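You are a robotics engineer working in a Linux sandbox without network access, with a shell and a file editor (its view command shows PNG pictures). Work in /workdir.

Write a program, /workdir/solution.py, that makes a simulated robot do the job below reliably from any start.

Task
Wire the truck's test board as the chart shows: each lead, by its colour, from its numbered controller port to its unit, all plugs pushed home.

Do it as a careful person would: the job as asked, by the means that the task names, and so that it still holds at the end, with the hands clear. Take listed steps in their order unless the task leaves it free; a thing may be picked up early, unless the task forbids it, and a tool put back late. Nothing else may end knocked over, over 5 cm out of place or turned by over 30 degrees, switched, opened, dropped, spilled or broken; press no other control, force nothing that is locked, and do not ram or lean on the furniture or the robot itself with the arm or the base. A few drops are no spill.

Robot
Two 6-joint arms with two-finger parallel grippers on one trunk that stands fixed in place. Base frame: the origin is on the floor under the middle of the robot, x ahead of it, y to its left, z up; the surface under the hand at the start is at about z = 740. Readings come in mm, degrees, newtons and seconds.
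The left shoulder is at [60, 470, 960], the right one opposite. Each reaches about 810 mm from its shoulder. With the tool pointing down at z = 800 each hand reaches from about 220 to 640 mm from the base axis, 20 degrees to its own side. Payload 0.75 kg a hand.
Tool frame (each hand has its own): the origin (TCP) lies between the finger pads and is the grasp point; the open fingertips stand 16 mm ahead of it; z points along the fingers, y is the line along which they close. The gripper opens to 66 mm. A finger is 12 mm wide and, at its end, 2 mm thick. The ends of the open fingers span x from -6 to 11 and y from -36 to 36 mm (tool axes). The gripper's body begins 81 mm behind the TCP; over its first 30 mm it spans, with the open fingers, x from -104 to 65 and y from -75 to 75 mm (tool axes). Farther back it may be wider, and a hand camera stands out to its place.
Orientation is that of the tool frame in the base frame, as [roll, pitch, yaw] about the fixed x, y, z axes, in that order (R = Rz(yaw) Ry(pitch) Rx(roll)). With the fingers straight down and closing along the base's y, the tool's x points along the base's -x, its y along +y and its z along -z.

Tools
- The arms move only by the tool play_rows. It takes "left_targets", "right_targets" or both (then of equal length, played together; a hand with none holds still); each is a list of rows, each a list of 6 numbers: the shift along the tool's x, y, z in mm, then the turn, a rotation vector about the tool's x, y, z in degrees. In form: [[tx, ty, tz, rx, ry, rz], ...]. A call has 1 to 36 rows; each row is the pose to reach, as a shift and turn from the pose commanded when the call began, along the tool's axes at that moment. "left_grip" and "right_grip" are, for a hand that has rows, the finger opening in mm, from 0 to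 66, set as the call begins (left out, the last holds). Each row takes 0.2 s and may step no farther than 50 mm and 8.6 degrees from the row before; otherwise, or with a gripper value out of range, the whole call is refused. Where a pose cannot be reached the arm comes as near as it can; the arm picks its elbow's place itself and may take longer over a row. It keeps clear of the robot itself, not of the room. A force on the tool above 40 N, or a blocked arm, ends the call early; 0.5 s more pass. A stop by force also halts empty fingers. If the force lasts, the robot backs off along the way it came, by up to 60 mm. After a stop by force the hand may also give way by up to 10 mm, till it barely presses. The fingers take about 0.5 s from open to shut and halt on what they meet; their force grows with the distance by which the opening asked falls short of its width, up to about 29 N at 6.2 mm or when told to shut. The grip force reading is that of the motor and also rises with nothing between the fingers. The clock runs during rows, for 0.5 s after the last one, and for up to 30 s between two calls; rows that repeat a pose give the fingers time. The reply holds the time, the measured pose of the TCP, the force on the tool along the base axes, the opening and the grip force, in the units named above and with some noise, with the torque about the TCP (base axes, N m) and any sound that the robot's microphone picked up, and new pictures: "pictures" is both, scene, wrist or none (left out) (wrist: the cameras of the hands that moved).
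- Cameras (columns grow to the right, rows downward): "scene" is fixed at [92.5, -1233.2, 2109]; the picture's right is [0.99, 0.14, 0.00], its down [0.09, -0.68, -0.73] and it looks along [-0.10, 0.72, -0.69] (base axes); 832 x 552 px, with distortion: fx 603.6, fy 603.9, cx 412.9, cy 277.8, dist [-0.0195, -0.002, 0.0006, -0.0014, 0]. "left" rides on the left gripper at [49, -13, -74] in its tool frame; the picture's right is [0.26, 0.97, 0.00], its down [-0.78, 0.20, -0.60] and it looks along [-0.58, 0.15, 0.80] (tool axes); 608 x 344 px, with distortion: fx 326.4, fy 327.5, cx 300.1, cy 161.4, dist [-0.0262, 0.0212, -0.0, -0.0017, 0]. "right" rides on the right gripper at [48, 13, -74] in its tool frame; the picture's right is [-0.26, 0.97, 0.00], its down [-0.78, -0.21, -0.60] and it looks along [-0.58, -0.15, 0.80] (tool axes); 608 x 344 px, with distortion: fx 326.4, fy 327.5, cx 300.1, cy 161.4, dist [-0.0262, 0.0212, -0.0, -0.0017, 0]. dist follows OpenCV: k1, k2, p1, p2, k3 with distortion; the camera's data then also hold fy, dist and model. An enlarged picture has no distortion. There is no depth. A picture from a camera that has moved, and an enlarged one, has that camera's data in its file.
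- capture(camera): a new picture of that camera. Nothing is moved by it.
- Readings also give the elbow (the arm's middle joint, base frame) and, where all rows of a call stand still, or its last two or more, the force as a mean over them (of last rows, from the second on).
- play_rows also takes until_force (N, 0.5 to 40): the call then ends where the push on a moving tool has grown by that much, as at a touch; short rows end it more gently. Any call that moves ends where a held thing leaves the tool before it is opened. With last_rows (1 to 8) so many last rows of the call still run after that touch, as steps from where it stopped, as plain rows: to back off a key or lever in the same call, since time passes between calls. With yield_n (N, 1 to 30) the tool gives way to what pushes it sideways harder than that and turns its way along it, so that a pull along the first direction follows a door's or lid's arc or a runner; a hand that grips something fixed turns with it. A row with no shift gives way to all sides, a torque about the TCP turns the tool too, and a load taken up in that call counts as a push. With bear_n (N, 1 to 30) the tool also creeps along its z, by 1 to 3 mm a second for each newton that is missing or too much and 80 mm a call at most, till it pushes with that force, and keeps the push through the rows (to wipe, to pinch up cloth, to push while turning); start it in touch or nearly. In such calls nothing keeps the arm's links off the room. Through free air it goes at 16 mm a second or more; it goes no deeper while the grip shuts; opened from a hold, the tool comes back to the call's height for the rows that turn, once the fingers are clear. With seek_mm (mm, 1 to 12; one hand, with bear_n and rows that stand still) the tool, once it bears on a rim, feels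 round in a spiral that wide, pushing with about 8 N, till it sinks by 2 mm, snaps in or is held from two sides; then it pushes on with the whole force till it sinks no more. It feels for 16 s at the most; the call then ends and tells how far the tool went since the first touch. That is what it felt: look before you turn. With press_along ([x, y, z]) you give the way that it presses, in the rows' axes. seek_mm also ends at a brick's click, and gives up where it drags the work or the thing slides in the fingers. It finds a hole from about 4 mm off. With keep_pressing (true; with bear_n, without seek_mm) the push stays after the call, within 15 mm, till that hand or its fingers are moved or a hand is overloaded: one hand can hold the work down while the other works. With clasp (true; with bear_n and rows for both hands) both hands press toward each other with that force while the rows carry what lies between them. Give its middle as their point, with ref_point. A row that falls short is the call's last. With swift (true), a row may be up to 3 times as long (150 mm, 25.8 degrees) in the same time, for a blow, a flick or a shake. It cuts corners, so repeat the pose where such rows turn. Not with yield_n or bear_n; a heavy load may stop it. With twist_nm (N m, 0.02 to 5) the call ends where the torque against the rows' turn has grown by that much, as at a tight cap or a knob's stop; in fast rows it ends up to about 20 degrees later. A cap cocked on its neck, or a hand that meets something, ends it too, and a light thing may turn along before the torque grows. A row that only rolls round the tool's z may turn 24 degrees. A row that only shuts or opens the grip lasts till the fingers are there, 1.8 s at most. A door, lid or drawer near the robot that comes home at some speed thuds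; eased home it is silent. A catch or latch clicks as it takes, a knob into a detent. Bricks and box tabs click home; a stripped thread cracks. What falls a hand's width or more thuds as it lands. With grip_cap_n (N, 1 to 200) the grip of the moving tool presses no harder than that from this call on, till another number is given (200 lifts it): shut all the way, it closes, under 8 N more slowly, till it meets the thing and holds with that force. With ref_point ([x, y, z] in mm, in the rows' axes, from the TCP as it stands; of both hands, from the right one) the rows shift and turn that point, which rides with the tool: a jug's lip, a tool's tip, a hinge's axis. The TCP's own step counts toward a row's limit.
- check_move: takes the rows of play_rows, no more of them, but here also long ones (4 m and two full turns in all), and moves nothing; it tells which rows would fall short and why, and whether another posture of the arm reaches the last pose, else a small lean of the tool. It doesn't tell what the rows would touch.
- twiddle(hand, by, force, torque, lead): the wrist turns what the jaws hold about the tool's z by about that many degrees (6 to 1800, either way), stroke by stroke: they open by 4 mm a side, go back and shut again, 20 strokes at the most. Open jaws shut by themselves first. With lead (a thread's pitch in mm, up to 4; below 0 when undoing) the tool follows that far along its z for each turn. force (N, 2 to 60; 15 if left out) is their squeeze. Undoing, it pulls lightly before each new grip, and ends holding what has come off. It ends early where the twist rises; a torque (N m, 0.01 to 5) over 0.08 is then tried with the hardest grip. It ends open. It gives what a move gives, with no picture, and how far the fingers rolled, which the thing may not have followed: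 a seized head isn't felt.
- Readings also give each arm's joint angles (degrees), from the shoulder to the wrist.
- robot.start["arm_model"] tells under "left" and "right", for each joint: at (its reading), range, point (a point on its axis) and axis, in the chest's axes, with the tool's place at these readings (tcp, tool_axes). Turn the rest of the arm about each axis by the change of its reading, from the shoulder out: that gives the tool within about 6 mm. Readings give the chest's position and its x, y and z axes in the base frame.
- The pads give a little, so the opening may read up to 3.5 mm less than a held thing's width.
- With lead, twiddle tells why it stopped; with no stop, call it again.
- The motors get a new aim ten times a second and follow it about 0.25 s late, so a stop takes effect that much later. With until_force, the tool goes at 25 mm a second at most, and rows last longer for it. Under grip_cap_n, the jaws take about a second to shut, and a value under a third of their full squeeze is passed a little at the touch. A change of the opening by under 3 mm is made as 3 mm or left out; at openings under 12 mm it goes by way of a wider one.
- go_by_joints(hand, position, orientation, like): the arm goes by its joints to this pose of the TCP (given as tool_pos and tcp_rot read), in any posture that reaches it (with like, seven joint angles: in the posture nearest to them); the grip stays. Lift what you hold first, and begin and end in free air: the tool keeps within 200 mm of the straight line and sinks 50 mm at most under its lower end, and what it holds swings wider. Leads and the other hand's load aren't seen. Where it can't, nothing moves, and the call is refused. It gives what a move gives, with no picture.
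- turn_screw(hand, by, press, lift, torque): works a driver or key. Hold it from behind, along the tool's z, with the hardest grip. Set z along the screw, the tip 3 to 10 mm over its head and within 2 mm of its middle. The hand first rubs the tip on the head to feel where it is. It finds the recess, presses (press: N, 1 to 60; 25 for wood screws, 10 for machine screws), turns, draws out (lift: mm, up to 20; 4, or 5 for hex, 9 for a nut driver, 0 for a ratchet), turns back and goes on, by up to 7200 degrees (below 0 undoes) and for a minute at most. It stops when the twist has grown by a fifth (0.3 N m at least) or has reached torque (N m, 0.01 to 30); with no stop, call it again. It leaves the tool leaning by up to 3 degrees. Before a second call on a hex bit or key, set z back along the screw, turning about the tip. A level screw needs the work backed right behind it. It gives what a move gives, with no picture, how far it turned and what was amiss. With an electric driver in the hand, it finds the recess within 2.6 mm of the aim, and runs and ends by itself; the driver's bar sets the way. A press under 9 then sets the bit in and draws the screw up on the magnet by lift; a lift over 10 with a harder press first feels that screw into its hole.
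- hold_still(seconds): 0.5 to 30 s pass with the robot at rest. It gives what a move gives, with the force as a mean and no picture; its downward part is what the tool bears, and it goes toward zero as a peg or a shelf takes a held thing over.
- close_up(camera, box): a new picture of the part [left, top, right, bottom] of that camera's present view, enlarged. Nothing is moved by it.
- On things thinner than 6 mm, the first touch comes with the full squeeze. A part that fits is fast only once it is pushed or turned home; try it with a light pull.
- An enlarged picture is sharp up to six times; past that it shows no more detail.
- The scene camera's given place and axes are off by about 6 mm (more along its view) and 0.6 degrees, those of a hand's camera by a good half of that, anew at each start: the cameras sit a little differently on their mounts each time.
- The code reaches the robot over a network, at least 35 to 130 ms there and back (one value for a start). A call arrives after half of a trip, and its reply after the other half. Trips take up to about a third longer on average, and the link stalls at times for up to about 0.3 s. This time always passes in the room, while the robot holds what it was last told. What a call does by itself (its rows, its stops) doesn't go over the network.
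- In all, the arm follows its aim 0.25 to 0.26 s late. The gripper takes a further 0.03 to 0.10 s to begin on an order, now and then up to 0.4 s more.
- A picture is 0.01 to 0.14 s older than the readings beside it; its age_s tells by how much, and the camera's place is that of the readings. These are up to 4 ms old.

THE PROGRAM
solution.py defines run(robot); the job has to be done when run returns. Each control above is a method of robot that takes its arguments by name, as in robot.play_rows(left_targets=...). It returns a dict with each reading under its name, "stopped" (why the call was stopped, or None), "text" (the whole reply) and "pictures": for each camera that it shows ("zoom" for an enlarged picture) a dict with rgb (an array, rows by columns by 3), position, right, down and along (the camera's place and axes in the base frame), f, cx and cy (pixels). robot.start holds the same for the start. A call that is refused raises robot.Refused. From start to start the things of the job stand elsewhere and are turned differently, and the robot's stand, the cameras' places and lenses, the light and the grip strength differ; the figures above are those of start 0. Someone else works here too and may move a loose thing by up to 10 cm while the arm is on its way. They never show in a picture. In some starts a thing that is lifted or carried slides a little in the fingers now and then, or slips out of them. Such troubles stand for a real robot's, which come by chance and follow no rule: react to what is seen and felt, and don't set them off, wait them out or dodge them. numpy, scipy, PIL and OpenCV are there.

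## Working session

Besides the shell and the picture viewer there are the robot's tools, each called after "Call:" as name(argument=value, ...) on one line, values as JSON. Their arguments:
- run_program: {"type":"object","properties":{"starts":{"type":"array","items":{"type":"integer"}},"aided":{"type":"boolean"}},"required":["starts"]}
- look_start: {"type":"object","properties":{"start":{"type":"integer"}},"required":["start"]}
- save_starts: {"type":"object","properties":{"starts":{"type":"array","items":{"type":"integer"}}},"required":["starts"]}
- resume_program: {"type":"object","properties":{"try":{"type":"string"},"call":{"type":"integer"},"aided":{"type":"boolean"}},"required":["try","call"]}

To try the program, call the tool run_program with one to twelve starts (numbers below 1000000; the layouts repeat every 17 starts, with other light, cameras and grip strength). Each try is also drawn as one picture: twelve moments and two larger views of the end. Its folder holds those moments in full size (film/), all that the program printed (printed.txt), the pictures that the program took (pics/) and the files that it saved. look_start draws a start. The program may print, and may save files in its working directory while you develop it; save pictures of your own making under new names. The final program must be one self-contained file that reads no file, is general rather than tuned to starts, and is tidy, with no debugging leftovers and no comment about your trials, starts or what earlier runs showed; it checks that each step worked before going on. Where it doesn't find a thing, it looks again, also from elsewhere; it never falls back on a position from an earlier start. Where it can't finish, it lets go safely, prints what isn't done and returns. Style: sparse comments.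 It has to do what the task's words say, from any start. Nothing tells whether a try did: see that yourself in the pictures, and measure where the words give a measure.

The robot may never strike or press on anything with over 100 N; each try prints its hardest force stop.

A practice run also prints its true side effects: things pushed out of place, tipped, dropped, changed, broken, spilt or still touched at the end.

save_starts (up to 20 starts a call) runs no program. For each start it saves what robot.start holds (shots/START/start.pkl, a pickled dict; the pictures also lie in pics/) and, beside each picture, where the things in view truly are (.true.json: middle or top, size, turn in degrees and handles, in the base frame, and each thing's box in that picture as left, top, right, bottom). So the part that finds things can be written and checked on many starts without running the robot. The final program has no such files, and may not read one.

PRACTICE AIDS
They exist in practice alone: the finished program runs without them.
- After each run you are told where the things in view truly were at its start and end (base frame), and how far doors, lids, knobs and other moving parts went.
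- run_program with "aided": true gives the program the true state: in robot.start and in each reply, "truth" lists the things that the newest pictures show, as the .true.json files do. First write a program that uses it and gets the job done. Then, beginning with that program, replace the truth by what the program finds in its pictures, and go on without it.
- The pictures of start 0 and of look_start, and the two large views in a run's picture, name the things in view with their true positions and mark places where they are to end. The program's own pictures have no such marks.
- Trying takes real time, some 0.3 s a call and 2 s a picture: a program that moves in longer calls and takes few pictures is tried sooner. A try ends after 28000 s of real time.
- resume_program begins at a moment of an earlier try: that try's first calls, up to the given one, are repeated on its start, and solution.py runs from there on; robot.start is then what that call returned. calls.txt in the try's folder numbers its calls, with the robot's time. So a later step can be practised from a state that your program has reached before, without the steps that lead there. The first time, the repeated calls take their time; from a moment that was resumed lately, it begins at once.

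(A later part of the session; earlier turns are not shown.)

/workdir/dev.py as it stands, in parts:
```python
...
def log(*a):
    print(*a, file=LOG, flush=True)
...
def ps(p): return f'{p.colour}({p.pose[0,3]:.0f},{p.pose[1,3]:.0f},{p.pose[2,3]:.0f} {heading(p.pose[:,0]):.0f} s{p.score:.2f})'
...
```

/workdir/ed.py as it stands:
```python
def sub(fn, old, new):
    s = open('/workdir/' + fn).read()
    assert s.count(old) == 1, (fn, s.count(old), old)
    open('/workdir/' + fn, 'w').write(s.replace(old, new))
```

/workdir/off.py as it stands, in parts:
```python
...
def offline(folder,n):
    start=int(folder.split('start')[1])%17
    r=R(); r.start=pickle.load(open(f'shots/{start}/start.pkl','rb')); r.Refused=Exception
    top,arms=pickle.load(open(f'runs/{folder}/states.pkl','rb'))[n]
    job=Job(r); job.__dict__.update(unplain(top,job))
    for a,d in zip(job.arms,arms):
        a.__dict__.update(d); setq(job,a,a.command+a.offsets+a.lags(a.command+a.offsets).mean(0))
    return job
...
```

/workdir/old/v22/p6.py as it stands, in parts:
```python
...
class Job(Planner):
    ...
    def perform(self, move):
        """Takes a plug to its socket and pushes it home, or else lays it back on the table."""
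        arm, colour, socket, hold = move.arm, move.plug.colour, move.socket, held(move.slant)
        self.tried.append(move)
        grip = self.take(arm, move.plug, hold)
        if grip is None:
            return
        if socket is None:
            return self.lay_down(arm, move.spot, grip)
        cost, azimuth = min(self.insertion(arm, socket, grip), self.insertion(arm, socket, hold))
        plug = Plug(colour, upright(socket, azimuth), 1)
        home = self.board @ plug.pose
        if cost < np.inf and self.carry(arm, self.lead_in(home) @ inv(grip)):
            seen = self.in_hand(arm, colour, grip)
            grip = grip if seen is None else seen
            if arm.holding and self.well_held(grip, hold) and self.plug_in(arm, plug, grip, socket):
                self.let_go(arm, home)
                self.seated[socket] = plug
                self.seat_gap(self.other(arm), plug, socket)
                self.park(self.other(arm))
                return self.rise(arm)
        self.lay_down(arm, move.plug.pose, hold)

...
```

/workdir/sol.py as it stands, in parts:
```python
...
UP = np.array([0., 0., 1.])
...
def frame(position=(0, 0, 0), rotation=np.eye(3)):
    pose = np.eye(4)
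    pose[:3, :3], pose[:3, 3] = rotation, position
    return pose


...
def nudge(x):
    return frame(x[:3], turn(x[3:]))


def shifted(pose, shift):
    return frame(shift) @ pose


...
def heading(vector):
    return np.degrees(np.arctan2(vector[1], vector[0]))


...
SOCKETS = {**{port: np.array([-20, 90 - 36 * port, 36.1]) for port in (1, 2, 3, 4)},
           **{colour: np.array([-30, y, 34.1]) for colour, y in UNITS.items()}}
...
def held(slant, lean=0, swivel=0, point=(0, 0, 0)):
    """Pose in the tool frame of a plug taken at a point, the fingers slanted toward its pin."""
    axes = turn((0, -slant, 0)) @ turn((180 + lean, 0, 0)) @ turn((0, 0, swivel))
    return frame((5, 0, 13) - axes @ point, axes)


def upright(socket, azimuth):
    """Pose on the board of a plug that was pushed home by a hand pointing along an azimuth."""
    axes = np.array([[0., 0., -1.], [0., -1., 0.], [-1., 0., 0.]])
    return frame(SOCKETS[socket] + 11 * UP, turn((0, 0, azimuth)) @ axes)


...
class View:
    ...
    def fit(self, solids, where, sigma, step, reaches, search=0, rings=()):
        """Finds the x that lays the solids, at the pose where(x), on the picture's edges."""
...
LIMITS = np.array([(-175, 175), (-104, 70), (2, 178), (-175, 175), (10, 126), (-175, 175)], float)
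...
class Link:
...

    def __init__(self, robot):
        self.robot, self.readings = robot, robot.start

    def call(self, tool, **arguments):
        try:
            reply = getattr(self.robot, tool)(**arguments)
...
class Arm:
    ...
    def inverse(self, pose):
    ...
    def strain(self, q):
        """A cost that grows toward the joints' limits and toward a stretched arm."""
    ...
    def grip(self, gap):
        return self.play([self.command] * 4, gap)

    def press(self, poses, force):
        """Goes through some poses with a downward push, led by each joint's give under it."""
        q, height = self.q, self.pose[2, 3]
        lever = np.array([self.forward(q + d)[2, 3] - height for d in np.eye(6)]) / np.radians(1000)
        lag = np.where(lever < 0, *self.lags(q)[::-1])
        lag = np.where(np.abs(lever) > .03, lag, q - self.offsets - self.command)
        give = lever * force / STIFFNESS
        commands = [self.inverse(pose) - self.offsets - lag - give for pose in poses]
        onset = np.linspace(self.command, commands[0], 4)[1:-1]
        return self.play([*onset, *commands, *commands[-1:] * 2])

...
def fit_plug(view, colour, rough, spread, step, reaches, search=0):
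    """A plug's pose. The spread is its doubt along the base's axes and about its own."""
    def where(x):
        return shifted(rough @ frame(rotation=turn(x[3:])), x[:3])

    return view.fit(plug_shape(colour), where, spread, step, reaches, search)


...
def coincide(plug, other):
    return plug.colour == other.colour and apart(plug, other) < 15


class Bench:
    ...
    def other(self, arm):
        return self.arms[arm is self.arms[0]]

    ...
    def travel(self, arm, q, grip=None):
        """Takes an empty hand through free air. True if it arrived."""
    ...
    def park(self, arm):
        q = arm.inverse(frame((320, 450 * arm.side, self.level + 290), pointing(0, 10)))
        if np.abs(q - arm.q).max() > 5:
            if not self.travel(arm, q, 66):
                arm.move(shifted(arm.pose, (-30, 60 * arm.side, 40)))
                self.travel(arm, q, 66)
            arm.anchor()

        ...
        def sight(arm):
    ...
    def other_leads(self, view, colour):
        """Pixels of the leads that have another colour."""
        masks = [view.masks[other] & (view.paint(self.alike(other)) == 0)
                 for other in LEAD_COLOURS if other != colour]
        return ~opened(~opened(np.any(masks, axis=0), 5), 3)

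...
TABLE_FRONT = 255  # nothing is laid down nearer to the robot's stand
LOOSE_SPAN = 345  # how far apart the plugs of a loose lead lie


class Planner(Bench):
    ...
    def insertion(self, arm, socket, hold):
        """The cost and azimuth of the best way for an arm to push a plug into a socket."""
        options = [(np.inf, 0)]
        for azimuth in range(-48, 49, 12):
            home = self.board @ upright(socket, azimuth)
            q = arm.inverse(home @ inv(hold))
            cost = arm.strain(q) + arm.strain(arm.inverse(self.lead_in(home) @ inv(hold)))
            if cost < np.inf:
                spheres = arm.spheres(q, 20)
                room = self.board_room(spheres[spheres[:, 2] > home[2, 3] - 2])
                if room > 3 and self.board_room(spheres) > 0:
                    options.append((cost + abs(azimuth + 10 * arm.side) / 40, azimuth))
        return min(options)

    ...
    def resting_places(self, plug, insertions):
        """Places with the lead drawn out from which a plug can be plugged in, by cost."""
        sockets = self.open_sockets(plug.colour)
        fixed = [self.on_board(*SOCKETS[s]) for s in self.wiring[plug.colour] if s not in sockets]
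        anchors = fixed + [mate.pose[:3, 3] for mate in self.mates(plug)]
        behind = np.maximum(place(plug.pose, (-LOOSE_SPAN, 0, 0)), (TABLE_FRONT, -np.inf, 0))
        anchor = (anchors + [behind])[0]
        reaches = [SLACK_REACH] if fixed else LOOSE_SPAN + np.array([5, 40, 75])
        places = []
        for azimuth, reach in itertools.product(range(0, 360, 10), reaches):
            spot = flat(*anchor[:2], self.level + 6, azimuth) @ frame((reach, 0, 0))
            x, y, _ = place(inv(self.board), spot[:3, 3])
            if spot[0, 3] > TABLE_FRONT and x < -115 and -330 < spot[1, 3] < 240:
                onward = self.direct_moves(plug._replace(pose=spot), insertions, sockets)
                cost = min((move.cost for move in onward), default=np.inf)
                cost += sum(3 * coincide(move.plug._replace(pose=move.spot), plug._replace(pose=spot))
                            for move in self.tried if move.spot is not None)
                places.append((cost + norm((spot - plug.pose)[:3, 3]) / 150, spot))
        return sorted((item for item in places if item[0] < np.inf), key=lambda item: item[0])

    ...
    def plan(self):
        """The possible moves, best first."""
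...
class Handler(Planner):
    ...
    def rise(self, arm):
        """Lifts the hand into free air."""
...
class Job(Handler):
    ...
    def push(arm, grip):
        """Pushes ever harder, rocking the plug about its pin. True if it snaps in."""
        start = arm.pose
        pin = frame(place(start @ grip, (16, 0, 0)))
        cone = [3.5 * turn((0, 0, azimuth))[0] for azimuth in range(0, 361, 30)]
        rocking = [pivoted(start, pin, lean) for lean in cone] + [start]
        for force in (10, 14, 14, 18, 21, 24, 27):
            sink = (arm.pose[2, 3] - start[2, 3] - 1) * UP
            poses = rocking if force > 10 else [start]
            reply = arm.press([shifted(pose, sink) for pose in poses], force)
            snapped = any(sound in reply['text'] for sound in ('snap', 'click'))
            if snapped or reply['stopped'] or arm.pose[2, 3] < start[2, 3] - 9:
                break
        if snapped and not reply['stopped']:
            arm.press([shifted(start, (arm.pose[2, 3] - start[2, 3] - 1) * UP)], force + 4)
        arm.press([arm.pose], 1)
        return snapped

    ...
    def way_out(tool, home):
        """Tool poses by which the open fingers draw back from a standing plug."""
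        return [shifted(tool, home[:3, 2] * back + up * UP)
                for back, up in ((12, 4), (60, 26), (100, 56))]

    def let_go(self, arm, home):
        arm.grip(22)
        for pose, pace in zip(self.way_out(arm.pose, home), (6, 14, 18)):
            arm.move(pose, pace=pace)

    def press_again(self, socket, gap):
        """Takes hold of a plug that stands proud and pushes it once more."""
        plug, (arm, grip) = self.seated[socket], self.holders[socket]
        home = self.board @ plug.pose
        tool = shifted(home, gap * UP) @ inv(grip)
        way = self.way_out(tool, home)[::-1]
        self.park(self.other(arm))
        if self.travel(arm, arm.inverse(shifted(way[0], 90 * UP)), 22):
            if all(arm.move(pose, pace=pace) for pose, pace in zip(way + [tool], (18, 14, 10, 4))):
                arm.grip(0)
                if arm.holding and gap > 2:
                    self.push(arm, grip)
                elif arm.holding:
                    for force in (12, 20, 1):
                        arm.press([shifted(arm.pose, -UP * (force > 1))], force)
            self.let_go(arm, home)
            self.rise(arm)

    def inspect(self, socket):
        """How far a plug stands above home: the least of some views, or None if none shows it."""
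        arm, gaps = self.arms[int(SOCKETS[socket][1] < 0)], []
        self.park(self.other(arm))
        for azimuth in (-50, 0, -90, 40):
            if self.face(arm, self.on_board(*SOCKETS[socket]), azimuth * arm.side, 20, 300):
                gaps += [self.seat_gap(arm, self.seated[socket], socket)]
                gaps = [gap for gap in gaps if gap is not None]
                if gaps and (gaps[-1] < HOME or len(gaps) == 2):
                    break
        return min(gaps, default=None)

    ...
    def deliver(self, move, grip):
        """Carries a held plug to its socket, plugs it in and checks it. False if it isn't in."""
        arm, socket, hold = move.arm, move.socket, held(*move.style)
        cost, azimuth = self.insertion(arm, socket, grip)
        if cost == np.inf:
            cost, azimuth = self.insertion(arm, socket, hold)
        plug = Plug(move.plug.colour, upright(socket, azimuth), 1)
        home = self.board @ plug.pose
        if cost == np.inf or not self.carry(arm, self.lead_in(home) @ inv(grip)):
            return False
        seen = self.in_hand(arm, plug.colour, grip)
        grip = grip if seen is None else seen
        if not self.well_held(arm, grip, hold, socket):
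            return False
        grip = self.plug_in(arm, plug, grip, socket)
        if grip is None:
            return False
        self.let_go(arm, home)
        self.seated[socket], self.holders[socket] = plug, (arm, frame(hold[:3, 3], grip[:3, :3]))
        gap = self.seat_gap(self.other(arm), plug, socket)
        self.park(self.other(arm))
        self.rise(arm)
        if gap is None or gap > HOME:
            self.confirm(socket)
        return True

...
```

```bash
cd /workdir && mkdir -p old/v33 && cp p?.py old/v33/ && cat > ed1.py <<'EOF'
from ed import sub
sub('p3.py', '''        commands = [self.inverse(pose) - self.offsets - lag - give for pose in poses]
''', '''        commands = [self.inverse(pose) - self.offsets - lag - give for pose in poses]
        commands = np.clip(commands, LIMITS[:, 0] + .3, LIMITS[:, 1] - .3)
''')
sub('p6.py', '''LOOSE_SPAN = 345  # how far apart the plugs of a loose lead lie
''', '''LOOSE_SPAN = 345  # how far apart the plugs of a loose lead lie
PUSH_LEAD = np.array([0, 4, 0, 0, 0, 0])  # how far a push is commanded beyond the joints' places
''')
sub('p6.py', '''            if cost < np.inf:
                spheres = arm.spheres(q, 20)
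''', '''            if cost + arm.strain(q + PUSH_LEAD) < np.inf:
                spheres = arm.spheres(q, 20)
''')
sub('p6.py', '''                cost += sum(3 * coincide(move.plug._replace(pose=move.spot), plug._replace(pose=spot))
                            for move in self.tried if move.spot is not None)
''', '''                cost += 3 * sum(norm((move.spot - spot)[:3, 3]) < 30 for move in self.tried
                                if move.socket is None and move.plug.colour == plug.colour)
''')
sub('p6.py', '''            arm.press([shifted(start, (arm.pose[2, 3] - start[2, 3] - 1) * UP)], force + 4)
''', '''            sink = (arm.pose[2, 3] - start[2, 3] - 1) * UP
            arm.press([shifted(start, sink)], max(21, force + 4))
''')
sub('p6.py', '''
    def __init__(self, robot):
        super().__init__(robot)
        self.holders = {}  # socket: the arm that pushed its plug, and the way to hold that plug
''', '')
s=open('p6.py').read()
a=s.index('    def press_again'); b=s.index('    def inspect')
s=s[:a]+'''    def regrasp(self, arm, plug, hold):
        """Closes the fingers on a standing plug, lining them up by sight. True if they hold it."""
        pose = plug.pose
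        near, middle, far = self.way_out(pose @ inv(hold), pose)
        if not (self.travel(arm, arm.inverse(shifted(far, 90 * UP)), 44)
                and arm.move(far, pace=18) and arm.move(middle, pace=14)):
            return False
        view = arm.view(pose[:3, 3], 1.8)
        view.veil = self.other_leads(view, plug.colour)
        fits = [fit_plug(view, plug.colour, pose @ nudge((0, 0, 0, roll, 0, 0)), (4, 4, 2, 15, 1, 1),
                         1, (7, 5, 3, 3), search=30) for roll in (0, -30, 30)]
        best = max(fits, key=lambda fit: fit.count)
        shift = (best.pose - pose)[:3, 3] * (best.support > .5)
        for tool, pace in ((near, 10), (pose @ inv(hold), 4)):
            arm.move(shifted(tool, shift), 22, pace, learn=False)
            if norm((arm.pose - shifted(tool, shift))[:3, 3]) > 4:
                return False
        arm.grip(0)
        return arm.gap > 8.5

    def press_again(self, socket, gap):
        """Takes hold of a plug that stands proud and pushes it once more."""
        plug, hold = self.seated.pop(socket), held(28)
        ways = {arm: self.insertion(arm, socket, hold) for arm in self.arms}
        self.seated[socket] = plug
        arm = min(ways, key=ways.get)
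        cost, azimuth = ways[arm]
        if cost == np.inf:
            return
        pose = shifted(self.board @ upright(socket, azimuth), gap * UP)
        self.park(self.other(arm))
        if self.regrasp(arm, plug._replace(pose=pose), hold):
            self.seated[socket] = plug._replace(pose=upright(socket, azimuth))
            if gap > 2:
                self.push(arm, hold)
            else:
                for force in (12, 21, 1):
                    arm.press([shifted(arm.pose, -UP * (force > 1))], force)
        self.let_go(arm, pose)
        self.rise(arm)

'''+s[b:]
open('p6.py','w').write(s)
sub('p6.py', "        self.seated[socket], self.holders[socket] = plug, (arm, frame(hold[:3, 3], grip[:3, :3]))\n", "        self.seated[socket] = plug\n")
EOF
python ed1.py && python mk.py dev.py dev2.py && awk 'length>100' sol.py; cat > t5.py <<'EOF'
from off import *
import re,glob
def show(M,k=3):
    for m in M[:k]: print('   ',f'{m.cost:.1f} {m.arm.name[0]} {ps(m.plug)} {m.style} ->{m.socket if m.spot is None else (m.spot[:2, 3].round(), round(heading(m.spot[:, 0])))};')
for f in sorted(glob.glob('runs/033*/log.txt')):
    folder=f.split('/')[1]
    for l in open(f):
        m=re.match(r'\[(\d+) v\d+\] plan (\S+) (\w) (\w+\([^)]*\)) .*->(.*);',l)
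        if not m: continue
        job=offline(folder,int(m.group(1))); job.tried=job.tried[:-1]; M=job.plan()
        if not M or M[0].arm.name[0]!=m.group(3) or ps(M[0].plug)!=m.group(4) or (M[0].socket is not None and str(M[0].socket)!=m.group(5)):
            print(folder,l.strip()[:110]); show(M,2)
    job=offline(folder,int(re.findall(r'\[(\d+) v\d+\] inspect',open(f).read())[-1])-1); out=[]
    for s in SOCKETS:
        p=job.seated.pop(s); out.append(min((round(c,1),az,a.name[0]) for a in job.arms for c,az in [job.insertion(a,s,held(28))])); job.seated[s]=p
    print(folder,out)
EOF
python t5.py | grep -v "^\[" | sed 's/np.float64//g' | cut -c1-200
```

```text
        fits = [fit_plug(view, plug.colour, pose @ nudge((0, 0, 0, roll, 0, 0)), (4, 4, 2, 15, 1, 1),
033_start59 [((0.0), -12, 'l'), ((0.0), -12, 'l'), ((0.0), -12, 'l'), ((0.0), -12, 'l'), ((0.6), 12, 'l'), ((0.2), -12, 'l'), ((0.0), 12, 'r'), ((0.0), 12, 'r')]
033_start60 [((0.0), 12, 'r'), ((0.0), 12, 'r'), ((0.0), 12, 'r'), ((0.0), 12, 'r'), ((0.0), -12, 'l'), ((0.0), -12, 'l'), ((0.2), 0, 'r'), ((0.6), -12, 'r')]
033_start61 [((0.0), -12, 'l'), ((0.0), -12, 'l'), ((0.2), -12, 'l'), ((0.1), 12, 'r'), ((0.2), 0, 'l'), ((0.0), -12, 'l'), ((0.0), 12, 'r'), ((0.1), 12, 'r')]
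033_start62 [((0.0), -12, 'l'), ((0.0), -12, 'l'), ((0.1), 12, 'r'), ((0.0), 12, 'r'), ((0.2), 0, 'l'), ((0.0), -12, 'l'), ((0.0), 12, 'r'), ((0.2), 12, 'r')]
033_start65 [((0.0), -12, 'l'), ((0.0), 12, 'r'), ((0.0), 12, 'r'), ((0.0), 12, 'r'), ((0.0), -12, 'l'), ((0.0), -12, 'l'), ((0.2), 0, 'r'), ((0.6), -12, 'r')]
033_start66 [((0.0), -12, 'l'), ((0.0), -12, 'l'), ((0.0), -12, 'l'), ((0.0), -12, 'l'), ((0.8), 24, 'l'), ((0.4), 0, 'l'), ((0.0), 12, 'r'), ((0.0), 12, 'r')]
033_start67 [((0.0), -12, 'l'), ((0.0), 12, 'r'), ((0.0), 12, 'r'), ((0.0), 12, 'r'), ((0.2), 0, 'l'), ((0.0), -12, 'l'), ((0.0), 12, 'r'), ((0.3), 0, 'r')]
033_start71 [317 v92] plan 13.0 r yellow(351,-201,746 -81 s0.87) (22,) ->1; 20
    14.6 l yellow(300,136,746 99 s0.91) (28,) ->1;
    14.6 l yellow(300,136,746 99 s0.91) (28,) ->green;
033_start71 [((0.0), -12, 'l'), ((0.0), -12, 'l'), ((0.0), -12, 'l'), ((0.2), -12, 'l'), ((0.3), 0, 'l'), ((0.0), -12, 'l'), ((0.0), 12, 'r'), ((0.0), 12, 'r')]
033_start72 [((0.0), -12, 'l'), ((0.0), -12, 'l'), ((0.0), -12, 'l'), ((0.0), -12, 'l'), ((0.6), 12, 'l'), ((0.2), -12, 'l'), ((0.0), 12, 'r'), ((0.0), 12, 'r')]
033_start73 [312 v89] plan 13.8 l orange(334,203,744 87 s0.78) (28,) ->blue; 39
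    16.7 r orange(312,-138,745 -96 s0.85) (28,) ->3;
    17.3 r orange(312,-138,745 -96 s0.85) (22,) ->3;
033_start73 [((0.2), -12, 'l'), ((0.0), 12, 'r'), ((0.0), 12, 'r'), ((0.0), 12, 'r'), ((0.0), -12, 'l'), ((0.0), -12, 'l'), ((0.0), 12, 'r'), ((0.3), 0, 'r')]
033_start80 [((0.0), -12, 'l'), ((0.1), -12, 'l'), ((0.0), 12, 'r'), ((0.0), 12, 'r'), ((0.0), -12, 'l'), ((0.0), -12, 'l'), ((0.0), 12, 'r'), ((0.2), 0, 'r')]
033_start90 [((0.2), -12, 'l'), ((0.0), 12, 'r'), ((0.0), 12, 'r'), ((0.0), 12, 'r'), ((0.0), -12, 'l'), ((0.0), -12, 'l'), ((0.0), 12, 'r'), ((0.3), 0, 'r')]
```

```bash
cd /workdir && ls && awk 'length>100' sol.py && wc -l p*.py && cat mk.py && cat e8.py
```

```text
an.sh
ba0.py
ba1.py
cal.py
cases.pkl
dev.py
dev2.py
dev3.py
e1.py
e2.py
e3.py
e4.py
e5.py
e6.py
e7.py
e8.py
ed.py
ed1.py
grid.py
lg.sh
lib0.py
lib1.py
log.txt
mk.py
off.py
old
p1.py
p2.py
p3.py
p4.py
p5.py
p6.py
pics
pinch
plot.py
runs
shots
sol.py
solution.py
start0
t.py
t1.py
t2.py
t3.py
t4.py
t5.py
t6.py
t7.pkl
t7.py
t8.py
t9.py
v
vw.py
        fits = [fit_plug(view, plug.colour, pose @ nudge((0, 0, 0, roll, 0, 0)), (4, 4, 2, 15, 1, 1),
  166 p1.py
  188 p2.py
  254 p3.py
  206 p4.py
  260 p5.py
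  636 p6.py
    9 plot.py
 1719 total
import sys
parts=[open(f'/workdir/p{i}.py').read() for i in range(1,7) if __import__('os').path.exists(f'/workdir/p{i}.py')]
src=''.join(parts).rstrip()+'\n'
open('/workdir/sol.py','w').write(src)
if len(sys.argv)>1:
    extra=''.join('\n\n'+open('/workdir/'+f).read() for f in sys.argv[1:] if f!='final')
    open('/workdir/solution.py','w').write(src+extra)
def _run(robot):
    job = restore(robot, '031_start56', 481)
    print(job.wire())
    for arm in job.arms: job.park(arm)
```

```bash
cd /workdir && cat p6.py
```

```text
# ---------------------------------------------------------------- choosing the next move

Move = namedtuple('Move', 'cost arm plug style socket spot')
SLANTS = {28: 0, 22: .6, 34: .6, 17: 2.5}  # slant of the fingers to the plug: its cost
OPEN = 26
# Where a plug that lies close to the board may be taken, in its frame: body, pin, boot.
HANDLES = {(0, 0, 0): 0, (0, 4, 0): 1, (0, -4, 0): 1, (17, 7, 0): 6, (17, -7, 0): 6,
           (-17, 6, 0): 5, (-17, -6, 0): 5, (-15, 0, 8): 8}
SLACK_REACH = 270  # how far from its socket the free plug of a lead comes to lie
TABLE_FRONT = 255  # nothing is laid down nearer to the robot's stand
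LOOSE_SPAN = 345  # how far apart the plugs of a loose lead lie
PUSH_LEAD = np.array([0, 4, 0, 0, 0, 0])  # how far a push is commanded beyond the joints' places


class Planner(Bench):

    def __init__(self, robot):
        super().__init__(robot)
        self.wiring, self.tried = {}, []

    def open_sockets(self, colour):
        return [socket for socket in self.wiring[colour] if socket not in self.seated]

    def mates(self, plug):
        return [mate for mate in self.loose if mate.colour == plug.colour and mate is not plug]

    def clutter(self, plug):
        """0 where a plug lies clear, 1 where another lead crosses it, 2 where one runs along it."""
        grade = 0
        for colour, points in self.cables.items():
            x, y, _ = place(inv(plug.pose), points).T
            near = (np.abs(x) < 12) & (np.abs(y) < OPEN / 2 + 4)
            if colour != plug.colour and near.sum() > 1:
                grade = max(grade, 1 + (np.ptp(x[near]) > 14))
        return grade

    def grasp_pose(self, arm, plug, hold):
        """The tool pose for a grasp, near the board as deep as there is room for, or None."""
        too_low, deepest = np.clip(self.level + 6 - plug.pose[2, 3], (0, -3), (np.inf, 0))
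        for rise in np.arange(deepest, 6.1, 1.5) if self.cramped(plug) else (0,):
            tool = shifted(plug.pose @ inv(hold), rise * UP)
            q = arm.inverse(tool)
            if arm.strain(q) < np.inf:
                spheres = arm.spheres(q, OPEN) + (0, 0, too_low, 0)
                if self.board_room(spheres) > 1.5 and stand_room(spheres) > 0:
                    return tool
        return None

    def grasp_cost(self, arm, plug, hold):
        tool = self.grasp_pose(arm, plug, hold)
        if tool is None:
            return np.inf
        q = arm.inverse(tool)
        spheres = arm.spheres(q, OPEN)
        cost = arm.strain(q) + arm.strain(arm.inverse(shifted(tool, 100 * UP)))
        cost += max(0, (tool - plug.pose @ inv(hold))[2, 3])
        for other in self.loose:
            if other.colour != plug.colour:
                local = place(inv(other.pose), spheres[:, :3])
                gaps = box_distance(local, [((-19, -6, -6), (21, 6, 6))]) - spheres[:, 3]
                cost += 6 * (gaps.min() < 2)
        return cost + 2 * max(0, 1 - self.board_room(spheres) / 20) + (0, 2, 8)[self.clutter(plug)]

    def insertion(self, arm, socket, hold):
        """The cost and azimuth of the best way for an arm to push a plug into a socket."""
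        options = [(np.inf, 0)]
        for azimuth in range(-48, 49, 12):
            home = self.board @ upright(socket, azimuth)
            q = arm.inverse(home @ inv(hold))
            cost = arm.strain(q) + arm.strain(arm.inverse(self.lead_in(home) @ inv(hold)))
            if cost + arm.strain(q + PUSH_LEAD) < np.inf:
                spheres = arm.spheres(q, 20)
                room = self.board_room(spheres[spheres[:, 2] > home[2, 3] - 2])
                if room > 3 and self.board_room(spheres) > 0:
                    options.append((cost + abs(azimuth + 10 * arm.side) / 40, azimuth))
        return min(options)

    @staticmethod
    def lead_in(home):
        return home @ frame((-38, 0, 65))

    def trailing(self, plug, socket):
        """Where a lead's free plug will lie once its other plug is in a socket."""
        anchor = self.on_board(*SOCKETS[socket])
        away = (plug.pose[:3, 3] - anchor)[:2]
        spot = anchor[:2] + away * min(norm(away) + 40, SLACK_REACH) / norm(away)
        swing = -np.sign(away[1]) * np.clip((norm(away) - 340) / 4, -25, 0)
        return plug._replace(pose=flat(*spot, self.level + 6, heading(away) + swing))

    def repeats(self, arm, plug, style):
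        """A cost for grasps that were tried at this place before."""
        return sum(2 + 2 * (move.arm is arm) + 2 * (move.style == style)
                   for move in self.tried if coincide(move.plug, plug))

    def direct_moves(self, plug, insertions, sockets):
        for arm, (slant, cost), socket in itertools.product(self.arms, SLANTS.items(), sockets):
            if (arm, slant, socket) not in insertions:
                insertions[arm, slant, socket] = self.insertion(arm, socket, held(slant))[0]
            cost += insertions[arm, slant, socket] + self.repeats(arm, plug, (slant,))
            if cost < np.inf:
                cost += self.grasp_cost(arm, plug, held(slant))
            if cost < np.inf:
                yield Move(cost, arm, plug, (slant,), socket, None)

    def resting_places(self, plug, insertions):
        """Places with the lead drawn out from which a plug can be plugged in, by cost."""
        sockets = self.open_sockets(plug.colour)
        fixed = [self.on_board(*SOCKETS[s]) for s in self.wiring[plug.colour] if s not in sockets]
        anchors = fixed + [mate.pose[:3, 3] for mate in self.mates(plug)]
        behind = np.maximum(place(plug.pose, (-LOOSE_SPAN, 0, 0)), (TABLE_FRONT, -np.inf, 0))
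        anchor = (anchors + [behind])[0]
        reaches = [SLACK_REACH] if fixed else LOOSE_SPAN + np.array([5, 40, 75])
        places = []
        for azimuth, reach in itertools.product(range(0, 360, 10), reaches):
            spot = flat(*anchor[:2], self.level + 6, azimuth) @ frame((reach, 0, 0))
            x, y, _ = place(inv(self.board), spot[:3, 3])
            if spot[0, 3] > TABLE_FRONT and x < -115 and -330 < spot[1, 3] < 240:
                onward = self.direct_moves(plug._replace(pose=spot), insertions, sockets)
                cost = min((move.cost for move in onward), default=np.inf)
                cost += 3 * sum(norm((move.spot - spot)[:3, 3]) < 30 for move in self.tried
                                if move.socket is None and move.plug.colour == plug.colour)
                places.append((cost + norm((spot - plug.pose)[:3, 3]) / 150, spot))
        return sorted((item for item in places if item[0] < np.inf), key=lambda item: item[0])

    def detours(self, plug, insertions):
        """Moves that lay a plug down where it can be taken better."""
        places = [(cost, spot) for cost, spot in self.resting_places(plug, insertions)
                  if norm((spot - plug.pose)[:3, 3]) > 30]
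        handles = HANDLES if self.cramped(plug) else [(0, 0, 0)]
        styles = itertools.product((28, 14, 0, -14, -28), (0, -25, 25), (0, 180), handles)
        takings = []
        for style, arm in itertools.product(styles, self.arms):
            slant, lean, swivel, handle = style
            cost = abs(slant - 14) / 20 + abs(lean) / 8 + swivel / 30 + HANDLES[handle]
            cost += self.grasp_cost(arm, plug, held(*style)) + self.repeats(arm, plug, style)
            takings += [(cost, arm, style)] * bool(cost < np.inf)
        for taking, arm, style in sorted(takings, key=lambda taking: taking[0])[:30]:
            for cost, spot in places:
                cost += 8 + taking + self.grasp_cost(arm, plug._replace(pose=spot), held(*style))
                if cost < np.inf:
                    yield Move(cost - 20 * self.perched(plug), arm, plug, style, None, spot)

    def sequel(self, move, insertions):
        """The cost of what a lead's first move leaves to be done with its other plug."""
        rest = [socket for socket in self.open_sockets(move.plug.colour) if socket != move.socket]
        mates = self.mates(move.plug)
        if len(rest) != 1 or not mates:
            return 15
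        mate = mates[0] if self.perched(mates[0]) else self.trailing(mates[0], move.socket)
        x, y, _ = place(inv(self.board), mate.pose[:3, 3])
        cramped = np.clip((x + 135) / 10, 0, 12) + max(0, abs(y) - 270) / 20
        return min([12] + [m.cost for m in self.direct_moves(mate, insertions, rest)]) + cramped

    def turn_cost(self, colour):
        """A begun lead comes first, then leads that lie on top, and short spans before long."""
        if self.lacks(colour) == 1:
            return -40
        buried = sum(self.crossings.count((upper, colour)) > self.crossings.count((colour, upper))
                     for upper in self.wiring if self.lacks(upper))
        port, unit = self.wiring[colour]
        return 20 * buried + norm(SOCKETS[port] - SOCKETS[unit]) / 30

    def plan(self):
        """The possible moves, best first."""
        insertions, options = {}, []
        for plug in self.loose:
            sockets = [] if self.perched(plug) else self.open_sockets(plug.colour)
            moves = list(self.direct_moves(plug, insertions, sockets))
            if min((move.cost for move in moves), default=np.inf) > 14:
                moves += self.detours(plug, insertions)
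            sequels = {}
            for move in moves:
                if move.socket not in sequels:
                    sequels[move.socket] = self.sequel(move, insertions)
                cost = move.cost + sequels[move.socket] + self.turn_cost(plug.colour)
                options.append(move._replace(cost=cost))
        return sorted(options, key=lambda move: move.cost)

    def next_move(self, side):
        """Looks at the leads, ever more widely, till there is a move. None if there isn't."""
        wanted = {colour: self.lacks(colour) for colour in self.wiring}
        begun = {colour: 1 for colour in wanted if wanted[colour] == 1}
        for counts in (begun or wanted, wanted, dict.fromkeys(wanted, np.inf)):
            self.survey(counts, side)
            moves = self.plan()
            if moves:
                return moves[0]
            side = -side
        return None


# ---------------------------------------------------------------- taking and carrying a plug

class Handler(Planner):

    def close_look(self, arm, plug):
        """The plug's pose from the hand's camera above it, or None if it isn't there."""
        view = arm.view(plug.pose[:3, 3], 1.6)
        found = [other for other in self.plugs_in(view, plug.colour) if apart(plug, other) < 30]
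        if not found:
            self.missed.append(plug)
            return None
        self.cables = {colour: cable_points(view, colour, self.level, self.hidden())
                       for colour in LEAD_COLOURS}
        plug = max(found, key=lambda other: other.score)
        spread = (5, 5, 4, 15, 10, 8) if self.cramped(plug) else (3, 3, 1.5, 1, 3, 5)
        fit = fit_plug(view, plug.colour, plug.pose, spread, 1, (6, 4, 3))
        return plug._replace(pose=levelled(fit.pose))

    def in_hand(self, arm, colour, expected):
        """The pose of the held plug in the tool frame, or None if it isn't seen in the fingers."""
        if not arm.holding:
            return None
        view = arm.view(place(arm.pose, expected[:3, 3]), 1.8)
        view.blockers = [place(view.tool, finger(-arm.side, arm.gap))]
        guesses = [view.tool @ expected @ frame((along, 0, 0)) for along in (0, -7, 7)]
        fits = [view.fit(plug_shape(colour), lambda x: guess @ nudge(x), (4, .7, 1.5, 1, 3, 1), 1,
                         (12, 7, 4, 3), search=24) for guess in guesses]
        best = max(fits, key=lambda fit: fit.count)
        return inv(view.tool) @ best.pose if best.support > .5 else None

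    def well_held(self, arm, grip, hold, socket):
        """Whether a plug sits in the fingers near enough to the planned way to be plugged in."""
        if grip is None or not arm.holding:
            return False
        along, _, across, _, slant, _ = np.abs(difference(hold, grip))
        return (along < 7 and across < 6.5
                and (slant < 14 or slant < 22 and self.insertion(arm, socket, grip)[0] < np.inf))

    def pinches(self, arm, colour, grip):
        """Lifts the held plug and moves it aside. True if another lead rides along."""
        inward = -np.sign(place(inv(self.board), arm.pose[:3, 3])[1]) * self.board[:3, 1]
        riding = True
        for shift in (45 * UP, 20 * UP + 30 * inward):
            arm.move(shifted(arm.pose, shift), pace=16)
            view = arm.view(place(arm.pose, grip[:3, 3]), 1.8)
            depth = view.depth(place(view.tool, grip[:3, 3]))
            hidden = self.hidden() + [place(view.tool @ grip, BODY)]
            riding &= np.array([opened(cable_mask(view, other, hidden, depth), 2.4 * view.f / depth)
                                for other in LEAD_COLOURS if other != colour])
        return riding.sum() * (depth / view.f) ** 2 > 30

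    def rise(self, arm):
        """Lifts the hand into free air."""
        pose = arm.pose
        for inward in (0, .1, .25):
            shift = (arm.shoulder - pose[:3, 3]) * inward
            shift[2] = max(0, self.level + 190 - pose[2, 3])
            if arm.move(shifted(pose, shift)):
                return

    def approach(self, arm, plug, hold):
        """Brings the open fingers over a plug. Gives the plug as seen from there, or None."""
        self.park(self.other(arm))
        tool = self.grasp_pose(arm, plug, hold)
        above = [arm.inverse(shifted(tool, UP * (self.level + height - tool[2, 3])))
                 for height in (185, 150, 115)]
        if not any(self.travel(arm, q, 66) for q in above if arm.strain(q) < np.inf):
            return None
        for height, gap in ((60, 44), (28, OPEN + 6)):
            tool = plug.pose @ inv(hold)
            ahead = tool[:3, 0] * (1, 1, 0) * max(0, .45 - tool[2, 0])
            if not arm.move(shifted(tool, height * (UP + ahead)), gap):
                return None
            plug = self.close_look(arm, plug)
            if plug is None or self.grasp_pose(arm, plug, hold) is None:
                return None
        return plug

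    def take(self, arm, plug, hold, socket):
        """Picks a plug up. Gives its pose in the tool frame, or None with the hand in free air."""
        plug = self.approach(arm, plug, hold)
        if plug:
            tool = self.grasp_pose(arm, plug, hold)
            crowded = self.clutter(plug) > 0 or self.perched(plug)
            arm.move(shifted(tool, 12 * UP), OPEN, pace=8)
            for rise in (2, 4, 5.5) if self.clutter(plug) else (0,):
                arm.move(shifted(tool, rise * UP), pace=5, learn=False)
                arm.grip(0)
                grasped, grip = arm.pose, None
                if arm.gap > 1.5:
                    arm.lift(15)
                    grip = inv(grasped) @ plug.pose
                    if socket is not None:
                        expected = hold @ frame((0, 0, tool[2, 3] - grasped[2, 3]))
< truncated lines 286-312 >
...rk(self.other(arm))
        for spot in spots:
            tool = self.grasp_pose(arm, Plug(None, spot, 1), hold)
            if arm.gap > 1.5 and tool is not None and self.carry(arm, shifted(tool, 60 * UP)):
                arm.move(shifted(tool, 3 * UP), pace=12, learn=False)
                break
        arm.grip(OPEN)
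        self.rise(arm)


# ---------------------------------------------------------------- plugging in

HOME = .9  # the most that a plug which is home seems to stand proud
MOST_MOVES = 30


class Job(Handler):

    def watch(self, holder, socket, azimuth):
        """Brings the other hand's camera to a clear side view of a socket."""
        arm, target = self.other(holder), self.on_board(*SOCKETS[socket] + 10 * UP)
        spheres = holder.spheres(holder.q, 12)
        spheres = spheres[norm(spheres[:, :3] - target, axis=1) > 45]

        def blocked(q):
            ray = np.linspace(target, (arm.forward(q) @ arm.mount)[:3, 3], 30)[2:]
            past = (norm(ray[:, None] - spheres[:, :3], axis=2) - spheres[:, 3]).min()
            past = min(past, self.board_room(np.c_[ray, np.zeros(len(ray))]))
            return max(0, 16 - past) / 2

        return self.face(arm, target, azimuth, 10, 340, blocked)

    def side_view(self, arm, socket, colour, plug_pose):
        """An enlarged picture of a plug at a socket, its camera's pose set by the board in it."""
        target, other = self.on_board(*SOCKETS[socket] + 12 * UP), self.other(arm)
        view = arm.view(target, min(5, norm(target - (arm.pose @ arm.mount)[:3, 3]) / 115))
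        own, fingers = view.blockers, other.fingers()
        view.blockers = own + fingers + [place(other.pose, PALM), place(plug_pose, BODY)]
        fit = fit_board(view, self.board, .6, self.free_sockets(), search=36)
        if fit.support < (.28 if fit.count > 50 else .35):
            return None
        view.blockers = own
        view.displace(self.board @ inv(fit.pose))
        view.blockers.append(min(fingers, key=lambda points: norm(points.mean(0) - view.eye)))
        view.veil = self.other_leads(view, colour)
        return view

    def sight_plug(self, holder, colour, grip, socket, spread):
        """The held plug's pose in the tool frame by the other hand's picture, or None.

        The spread tells how far off it may be, along the base's axes.
        """
        tool = holder.pose
        view = self.side_view(self.other(holder), socket, colour, tool @ grip)
        if view is None:
            return None
        fit = fit_plug(view, colour, tool @ grip, (*spread, 1, 4, .1), 1, (7, 5, 3, 3), search=30)
        return inv(tool) @ fit.pose if fit.support > .45 and fit.count > 20 else None

    def seat_gap(self, arm, plug, socket):
        """How far a plug stands above home, from an arm's camera; None if it isn't seen there."""
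        home = self.board @ plug.pose
        view = self.side_view(arm, socket, plug.colour, home)
        if view is None:
            return None
        fits = [fit_plug(view, plug.colour, shifted(home, gap * UP), (.4, .4, 3, 15, 2, 2), 1,
                         (8, 5, 3, 3)) for gap in (0, 3, 6, 9)]
        best = max(fits, key=lambda fit: fit.count)
        return best.pose[2, 3] - home[2, 3] if best.support > .5 else None

    @staticmethod
    def touch_down(arm, pose):
        """Lowers the pin till it stands on something. Gives how far below a tool pose that is."""
        arm.move(shifted(pose, 5 * UP), pace=5)
        for _ in range(4):
            before = arm.pose
            arm.press([shifted(pose, (before[2, 3] - pose[2, 3] - 2) * UP)], 4)
            if before[2, 3] - arm.pose[2, 3] < 1.5:
                break
        return pose[2, 3] - arm.pose[2, 3]

    @staticmethod
    def enters(arm, rim):
        """Lowers the pin past the tool pose at which it would touch the rim. True if it sinks."""
        for height in (12, 6, 2.5, 2, 1.5):
            if height > 2 or norm((arm.pose - rim)[:2, 3]) > .8:
                arm.move(shifted(rim, height * UP), pace=max(2, height / 2.5))
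        arm.move(shifted(rim, -1.3 * UP), pace=2, learn=False)
        for force in (3.5, 7):
            arm.press([shifted(arm.pose, -UP)], force)
        return arm.holding and rim[2, 3] - arm.pose[2, 3] > 2

    @staticmethod
    def push(arm, grip):
        """Pushes ever harder, rocking the plug about its pin. True if it snaps in."""
        start = arm.pose
        pin = frame(place(start @ grip, (16, 0, 0)))
        cone = [3.5 * turn((0, 0, azimuth))[0] for azimuth in range(0, 361, 30)]
        rocking = [pivoted(start, pin, lean) for lean in cone] + [start]
        for force in (10, 14, 14, 18, 21, 24, 27):
            sink = (arm.pose[2, 3] - start[2, 3] - 1) * UP
            poses = rocking if force > 10 else [start]
            reply = arm.press([shifted(pose, sink) for pose in poses], force)
            snapped = any(sound in reply['text'] for sound in ('snap', 'click'))
            if snapped or reply['stopped'] or arm.pose[2, 3] < start[2, 3] - 9:
                break
        if snapped and not reply['stopped']:
            sink = (arm.pose[2, 3] - start[2, 3] - 1) * UP
            arm.press([shifted(start, sink)], max(21, force + 4))
        arm.press([arm.pose], 1)
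        return snapped

    def drive_home(self, arm, plug, grip, socket):
        """Pushes an entered plug home, gripping it anew if the fingers slide. True if it is in."""
        start, home = arm.pose, self.board @ plug.pose
        for _ in range(3):
            if self.push(arm, grip):
                return True
            gap = self.seat_gap(self.other(arm), plug, socket)
            if gap is None or gap > 4.5:
                return False
            if gap < .8:
                break
            arm.grip(18)
            arm.move(shifted(start, (home[2, 3] + gap + 1 - (start @ grip)[2, 3]) * UP), pace=3)
            arm.grip(0)
        return True

    @staticmethod
    def withdraw(arm, rim):
        """Draws the pin out of a socket, leaning the plug while it sticks. True if it came free."""
        arm.relax()
        start, mouth = arm.pose, rim @ frame((21, 0, 0))
        for lean in (0, -10, -20, 6, 12):
            tool = pivoted(start, mouth, (0, lean, 0))
            if lean:
                arm.move(tool, pace=3, learn=False)
            arm.move(shifted(tool, 9 * UP), pace=3, learn=False)
            if arm.pose[2, 3] > tool[2, 3] + 4.5:
                return True
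        arm.move(start, pace=3, learn=False)
        return False

    def plug_in(self, arm, plug, grip, socket):
        """Takes a held plug from the lead-in to home. Gives its pose in the tool frame, or None.

        The pin first touches down beside the socket: that gives its height, and with the
        height known the side view gives its place. After repeated misses the aim is varied.
        """
        rim = shifted(self.board @ plug.pose, 10 * UP)
        arm.move(shifted(rim, 14 * UP) @ inv(grip), pace=12)
        for angle, guesses in ((75, (0, 0, 2.5)), (55, (0, 0, -2.5)), (105, (0, 2.5, 5))):
            self.watch(arm, socket, heading(-rim[:3, 2]) + angle * arm.side)
            seen = self.sight_plug(arm, plug.colour, grip, socket, (2.5, 2.5, 1))
            if not arm.holding:
                break
            if seen is None:
                before = self.board
                self.track_board(self.other(arm).view())
                if self.board is not before:
                    break
                continue
            grip = seen
            sunk = self.touch_down(arm, shifted(rim, -9 * self.board[:3, 0]) @ inv(grip))
            grip = inv(arm.pose) @ shifted(arm.pose @ grip, sunk * UP)
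            for ahead in guesses:
                seen = self.sight_plug(arm, plug.colour, grip, socket, (2.5, 2.5, .2))
                arm.relax()
                arm.lift(14)
                if seen is None or not arm.holding:
                    break
                grip = seen @ frame((0, 0, -ahead))
                if self.enters(arm, rim @ inv(grip)):
                    stays = self.drive_home(arm, plug, grip, socket) or not self.withdraw(arm, rim)
                    return grip if stays else None
            arm.relax()
            arm.lift((rim @ inv(grip))[2, 3] + 14 - arm.pose[2, 3])
            grip = self.in_hand(arm, plug.colour, grip)
            if not self.well_held(arm, grip, held(28), socket):
                break
        return None

    @staticmethod
    def way_out(tool, home):
        """Tool poses by which the open fingers draw back from a standing plug."""
        return [shifted(tool, home[:3, 2] * back + up * UP)
                for back, up in ((12, 4), (60, 26), (100, 56))]

    def let_go(self, arm, home):
        arm.grip(22)
        for pose, pace in zip(self.way_out(arm.pose, home), (6, 14, 18)):
            arm.move(pose, pace=pace)

    def regrasp(self, arm, plug, hold):
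        """Closes the fingers on a standing plug, lining them up by sight. True if they hold it."""
        pose = plug.pose
        near, middle, far = self.way_out(pose @ inv(hold), pose)
        if not (self.travel(arm, arm.inverse(shifted(far, 90 * UP)), 44)
                and arm.move(far, pace=18) and arm.move(middle, pace=14)):
            return False
        view = arm.view(pose[:3, 3], 1.8)
        view.veil = self.other_leads(view, plug.colour)
        fits = [fit_plug(view, plug.colour, pose @ nudge((0, 0, 0, roll, 0, 0)), (4, 4, 2, 15, 1, 1),
                         1, (7, 5, 3, 3), search=30) for roll in (0, -30, 30)]
        best = max(fits, key=lambda fit: fit.count)
        shift = (best.pose - pose)[:3, 3] * (best.support > .5)
        for tool, pace in ((near, 10), (pose @ inv(hold), 4)):
            arm.move(shifted(tool, shift), 22, pace, learn=False)
            if norm((arm.pose - shifted(tool, shift))[:3, 3]) > 4:
                return False
        arm.grip(0)
        return arm.gap > 8.5

    def press_again(self, socket, gap):
        """Takes hold of a plug that stands proud and pushes it once more."""
        plug, hold = self.seated.pop(socket), held(28)
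        ways = {arm: self.insertion(arm, socket, hold) for arm in self.arms}
        self.seated[socket] = plug
        arm = min(ways, key=ways.get)
        cost, azimuth = ways[arm]
        if cost == np.inf:
            return
        pose = shifted(self.board @ upright(socket, azimuth), gap * UP)
        self.park(self.other(arm))
        if self.regrasp(arm, plug._replace(pose=pose), hold):
            self.seated[socket] = plug._replace(pose=upright(socket, azimuth))
            if gap > 2:
                self.push(arm, hold)
            else:
                for force in (12, 21, 1):
                    arm.press([shifted(arm.pose, -UP * (force > 1))], force)
        self.let_go(arm, pose)
        self.rise(arm)

    def inspect(self, socket):
        """How far a plug stands above home: the least of some views, or None if none shows it."""
        arm, gaps = self.arms[int(SOCKETS[socket][1] < 0)], []
        self.park(self.other(arm))
        for azimuth in (-50, 0, -90, 40):
            if self.face(arm, self.on_board(*SOCKETS[socket]), azimuth * arm.side, 20, 300):
                gaps += [self.seat_gap(arm, self.seated[socket], socket)]
                gaps = [gap for gap in gaps if gap is not None]
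                if gaps and (gaps[-1] < HOME or len(gaps) == 2):
                    break
        return min(gaps, default=None)

    def confirm(self, socket):
        """Checks a plug by sight and pushes it again if need be. One that is gone is loose."""
        for chances in (2, 1, 0):
            gap = self.inspect(socket)
            if gap is None:
                del self.seated[socket]
            if gap is None or gap < HOME or not chances:
                return gap is not None and gap < HOME
            self.press_again(socket, gap)

    def deliver(self, move, grip):
        """Carries a held plug to its socket, plugs it in and checks it. False if it isn't in."""
        arm, socket, hold = move.arm, move.socket, held(*move.style)
        cost, azimuth = self.insertion(arm, socket, grip)
        if cost == np.inf:
            cost, azimuth = self.insertion(arm, socket, hold)
        plug = Plug(move.plug.colour, upright(socket, azimuth), 1)
        home = self.board @ plug.pose
        if cost == np.inf or not self.carry(arm, self.lead_in(home) @ inv(grip)):
            return False
        seen = self.in_hand(arm, plug.colour, grip)
        grip = grip if seen is None else seen
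        if not self.well_held(arm, grip, hold, socket):
            return False
        grip = self.plug_in(arm, plug, grip, socket)
        if grip is None:
            return False
        self.let_go(arm, home)
        self.seated[socket] = plug
        gap = self.seat_gap(self.other(arm), plug, socket)
        self.park(self.other(arm))
        self.rise(arm)
        if gap is None or gap > HOME:
            self.confirm(socket)
        return True

    def perform(self, move):
        """Takes a plug and plugs it in, or else lays it on the table."""
        self.tried.append(move)
        hold, detour = held(*move.style), move.socket is None
        grip = self.take(move.arm, move.plug, hold, move.socket)
        if grip is not None and (detour or not self.deliver(move, grip)):
            spots = [spot for _, spot in self.resting_places(move.plug, {})]
            self.lay_down(move.arm, [move.spot] * detour + spots + [move.plug.pose], hold)

    def wire(self):
        """Plugs in all leads and looks them over. Gives the sockets that aren't done."""
        side, doubtful = 1, []
        for _ in range(MOST_MOVES):
            if not self.free_sockets():
                in_line = sorted(SOCKETS, key=lambda socket: SOCKETS[socket][1])
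                doubtful = [socket for socket in in_line if not self.confirm(socket)]
            move = self.next_move(side) if self.free_sockets() else None
            if move is None:
                break
            self.perform(move)
            side = move.arm.side
        return doubtful + self.free_sockets()

    def work(self):
        """Does the job. Gives what isn't done."""
        if not any(self.calibrate() for _ in range(3)):
            return ['the test board was not found, so no lead is plugged in']
        self.wiring = self.read_chart()
        if not self.wiring:
            return ['the chart could not be read, so no lead is plugged in']
        undone = self.wire()
        return [f'the {colour} lead is not home in {name}'
                for colour, (port, unit) in self.wiring.items()
                for socket, name in ((port, f'port {port}'), (unit, f'the {unit} unit'))
                if socket in undone]


def run(robot):
    job = Job(robot)
    for failure in job.work():
        print('Not done:', failure)
    for arm in job.arms:
        job.park(arm)
```

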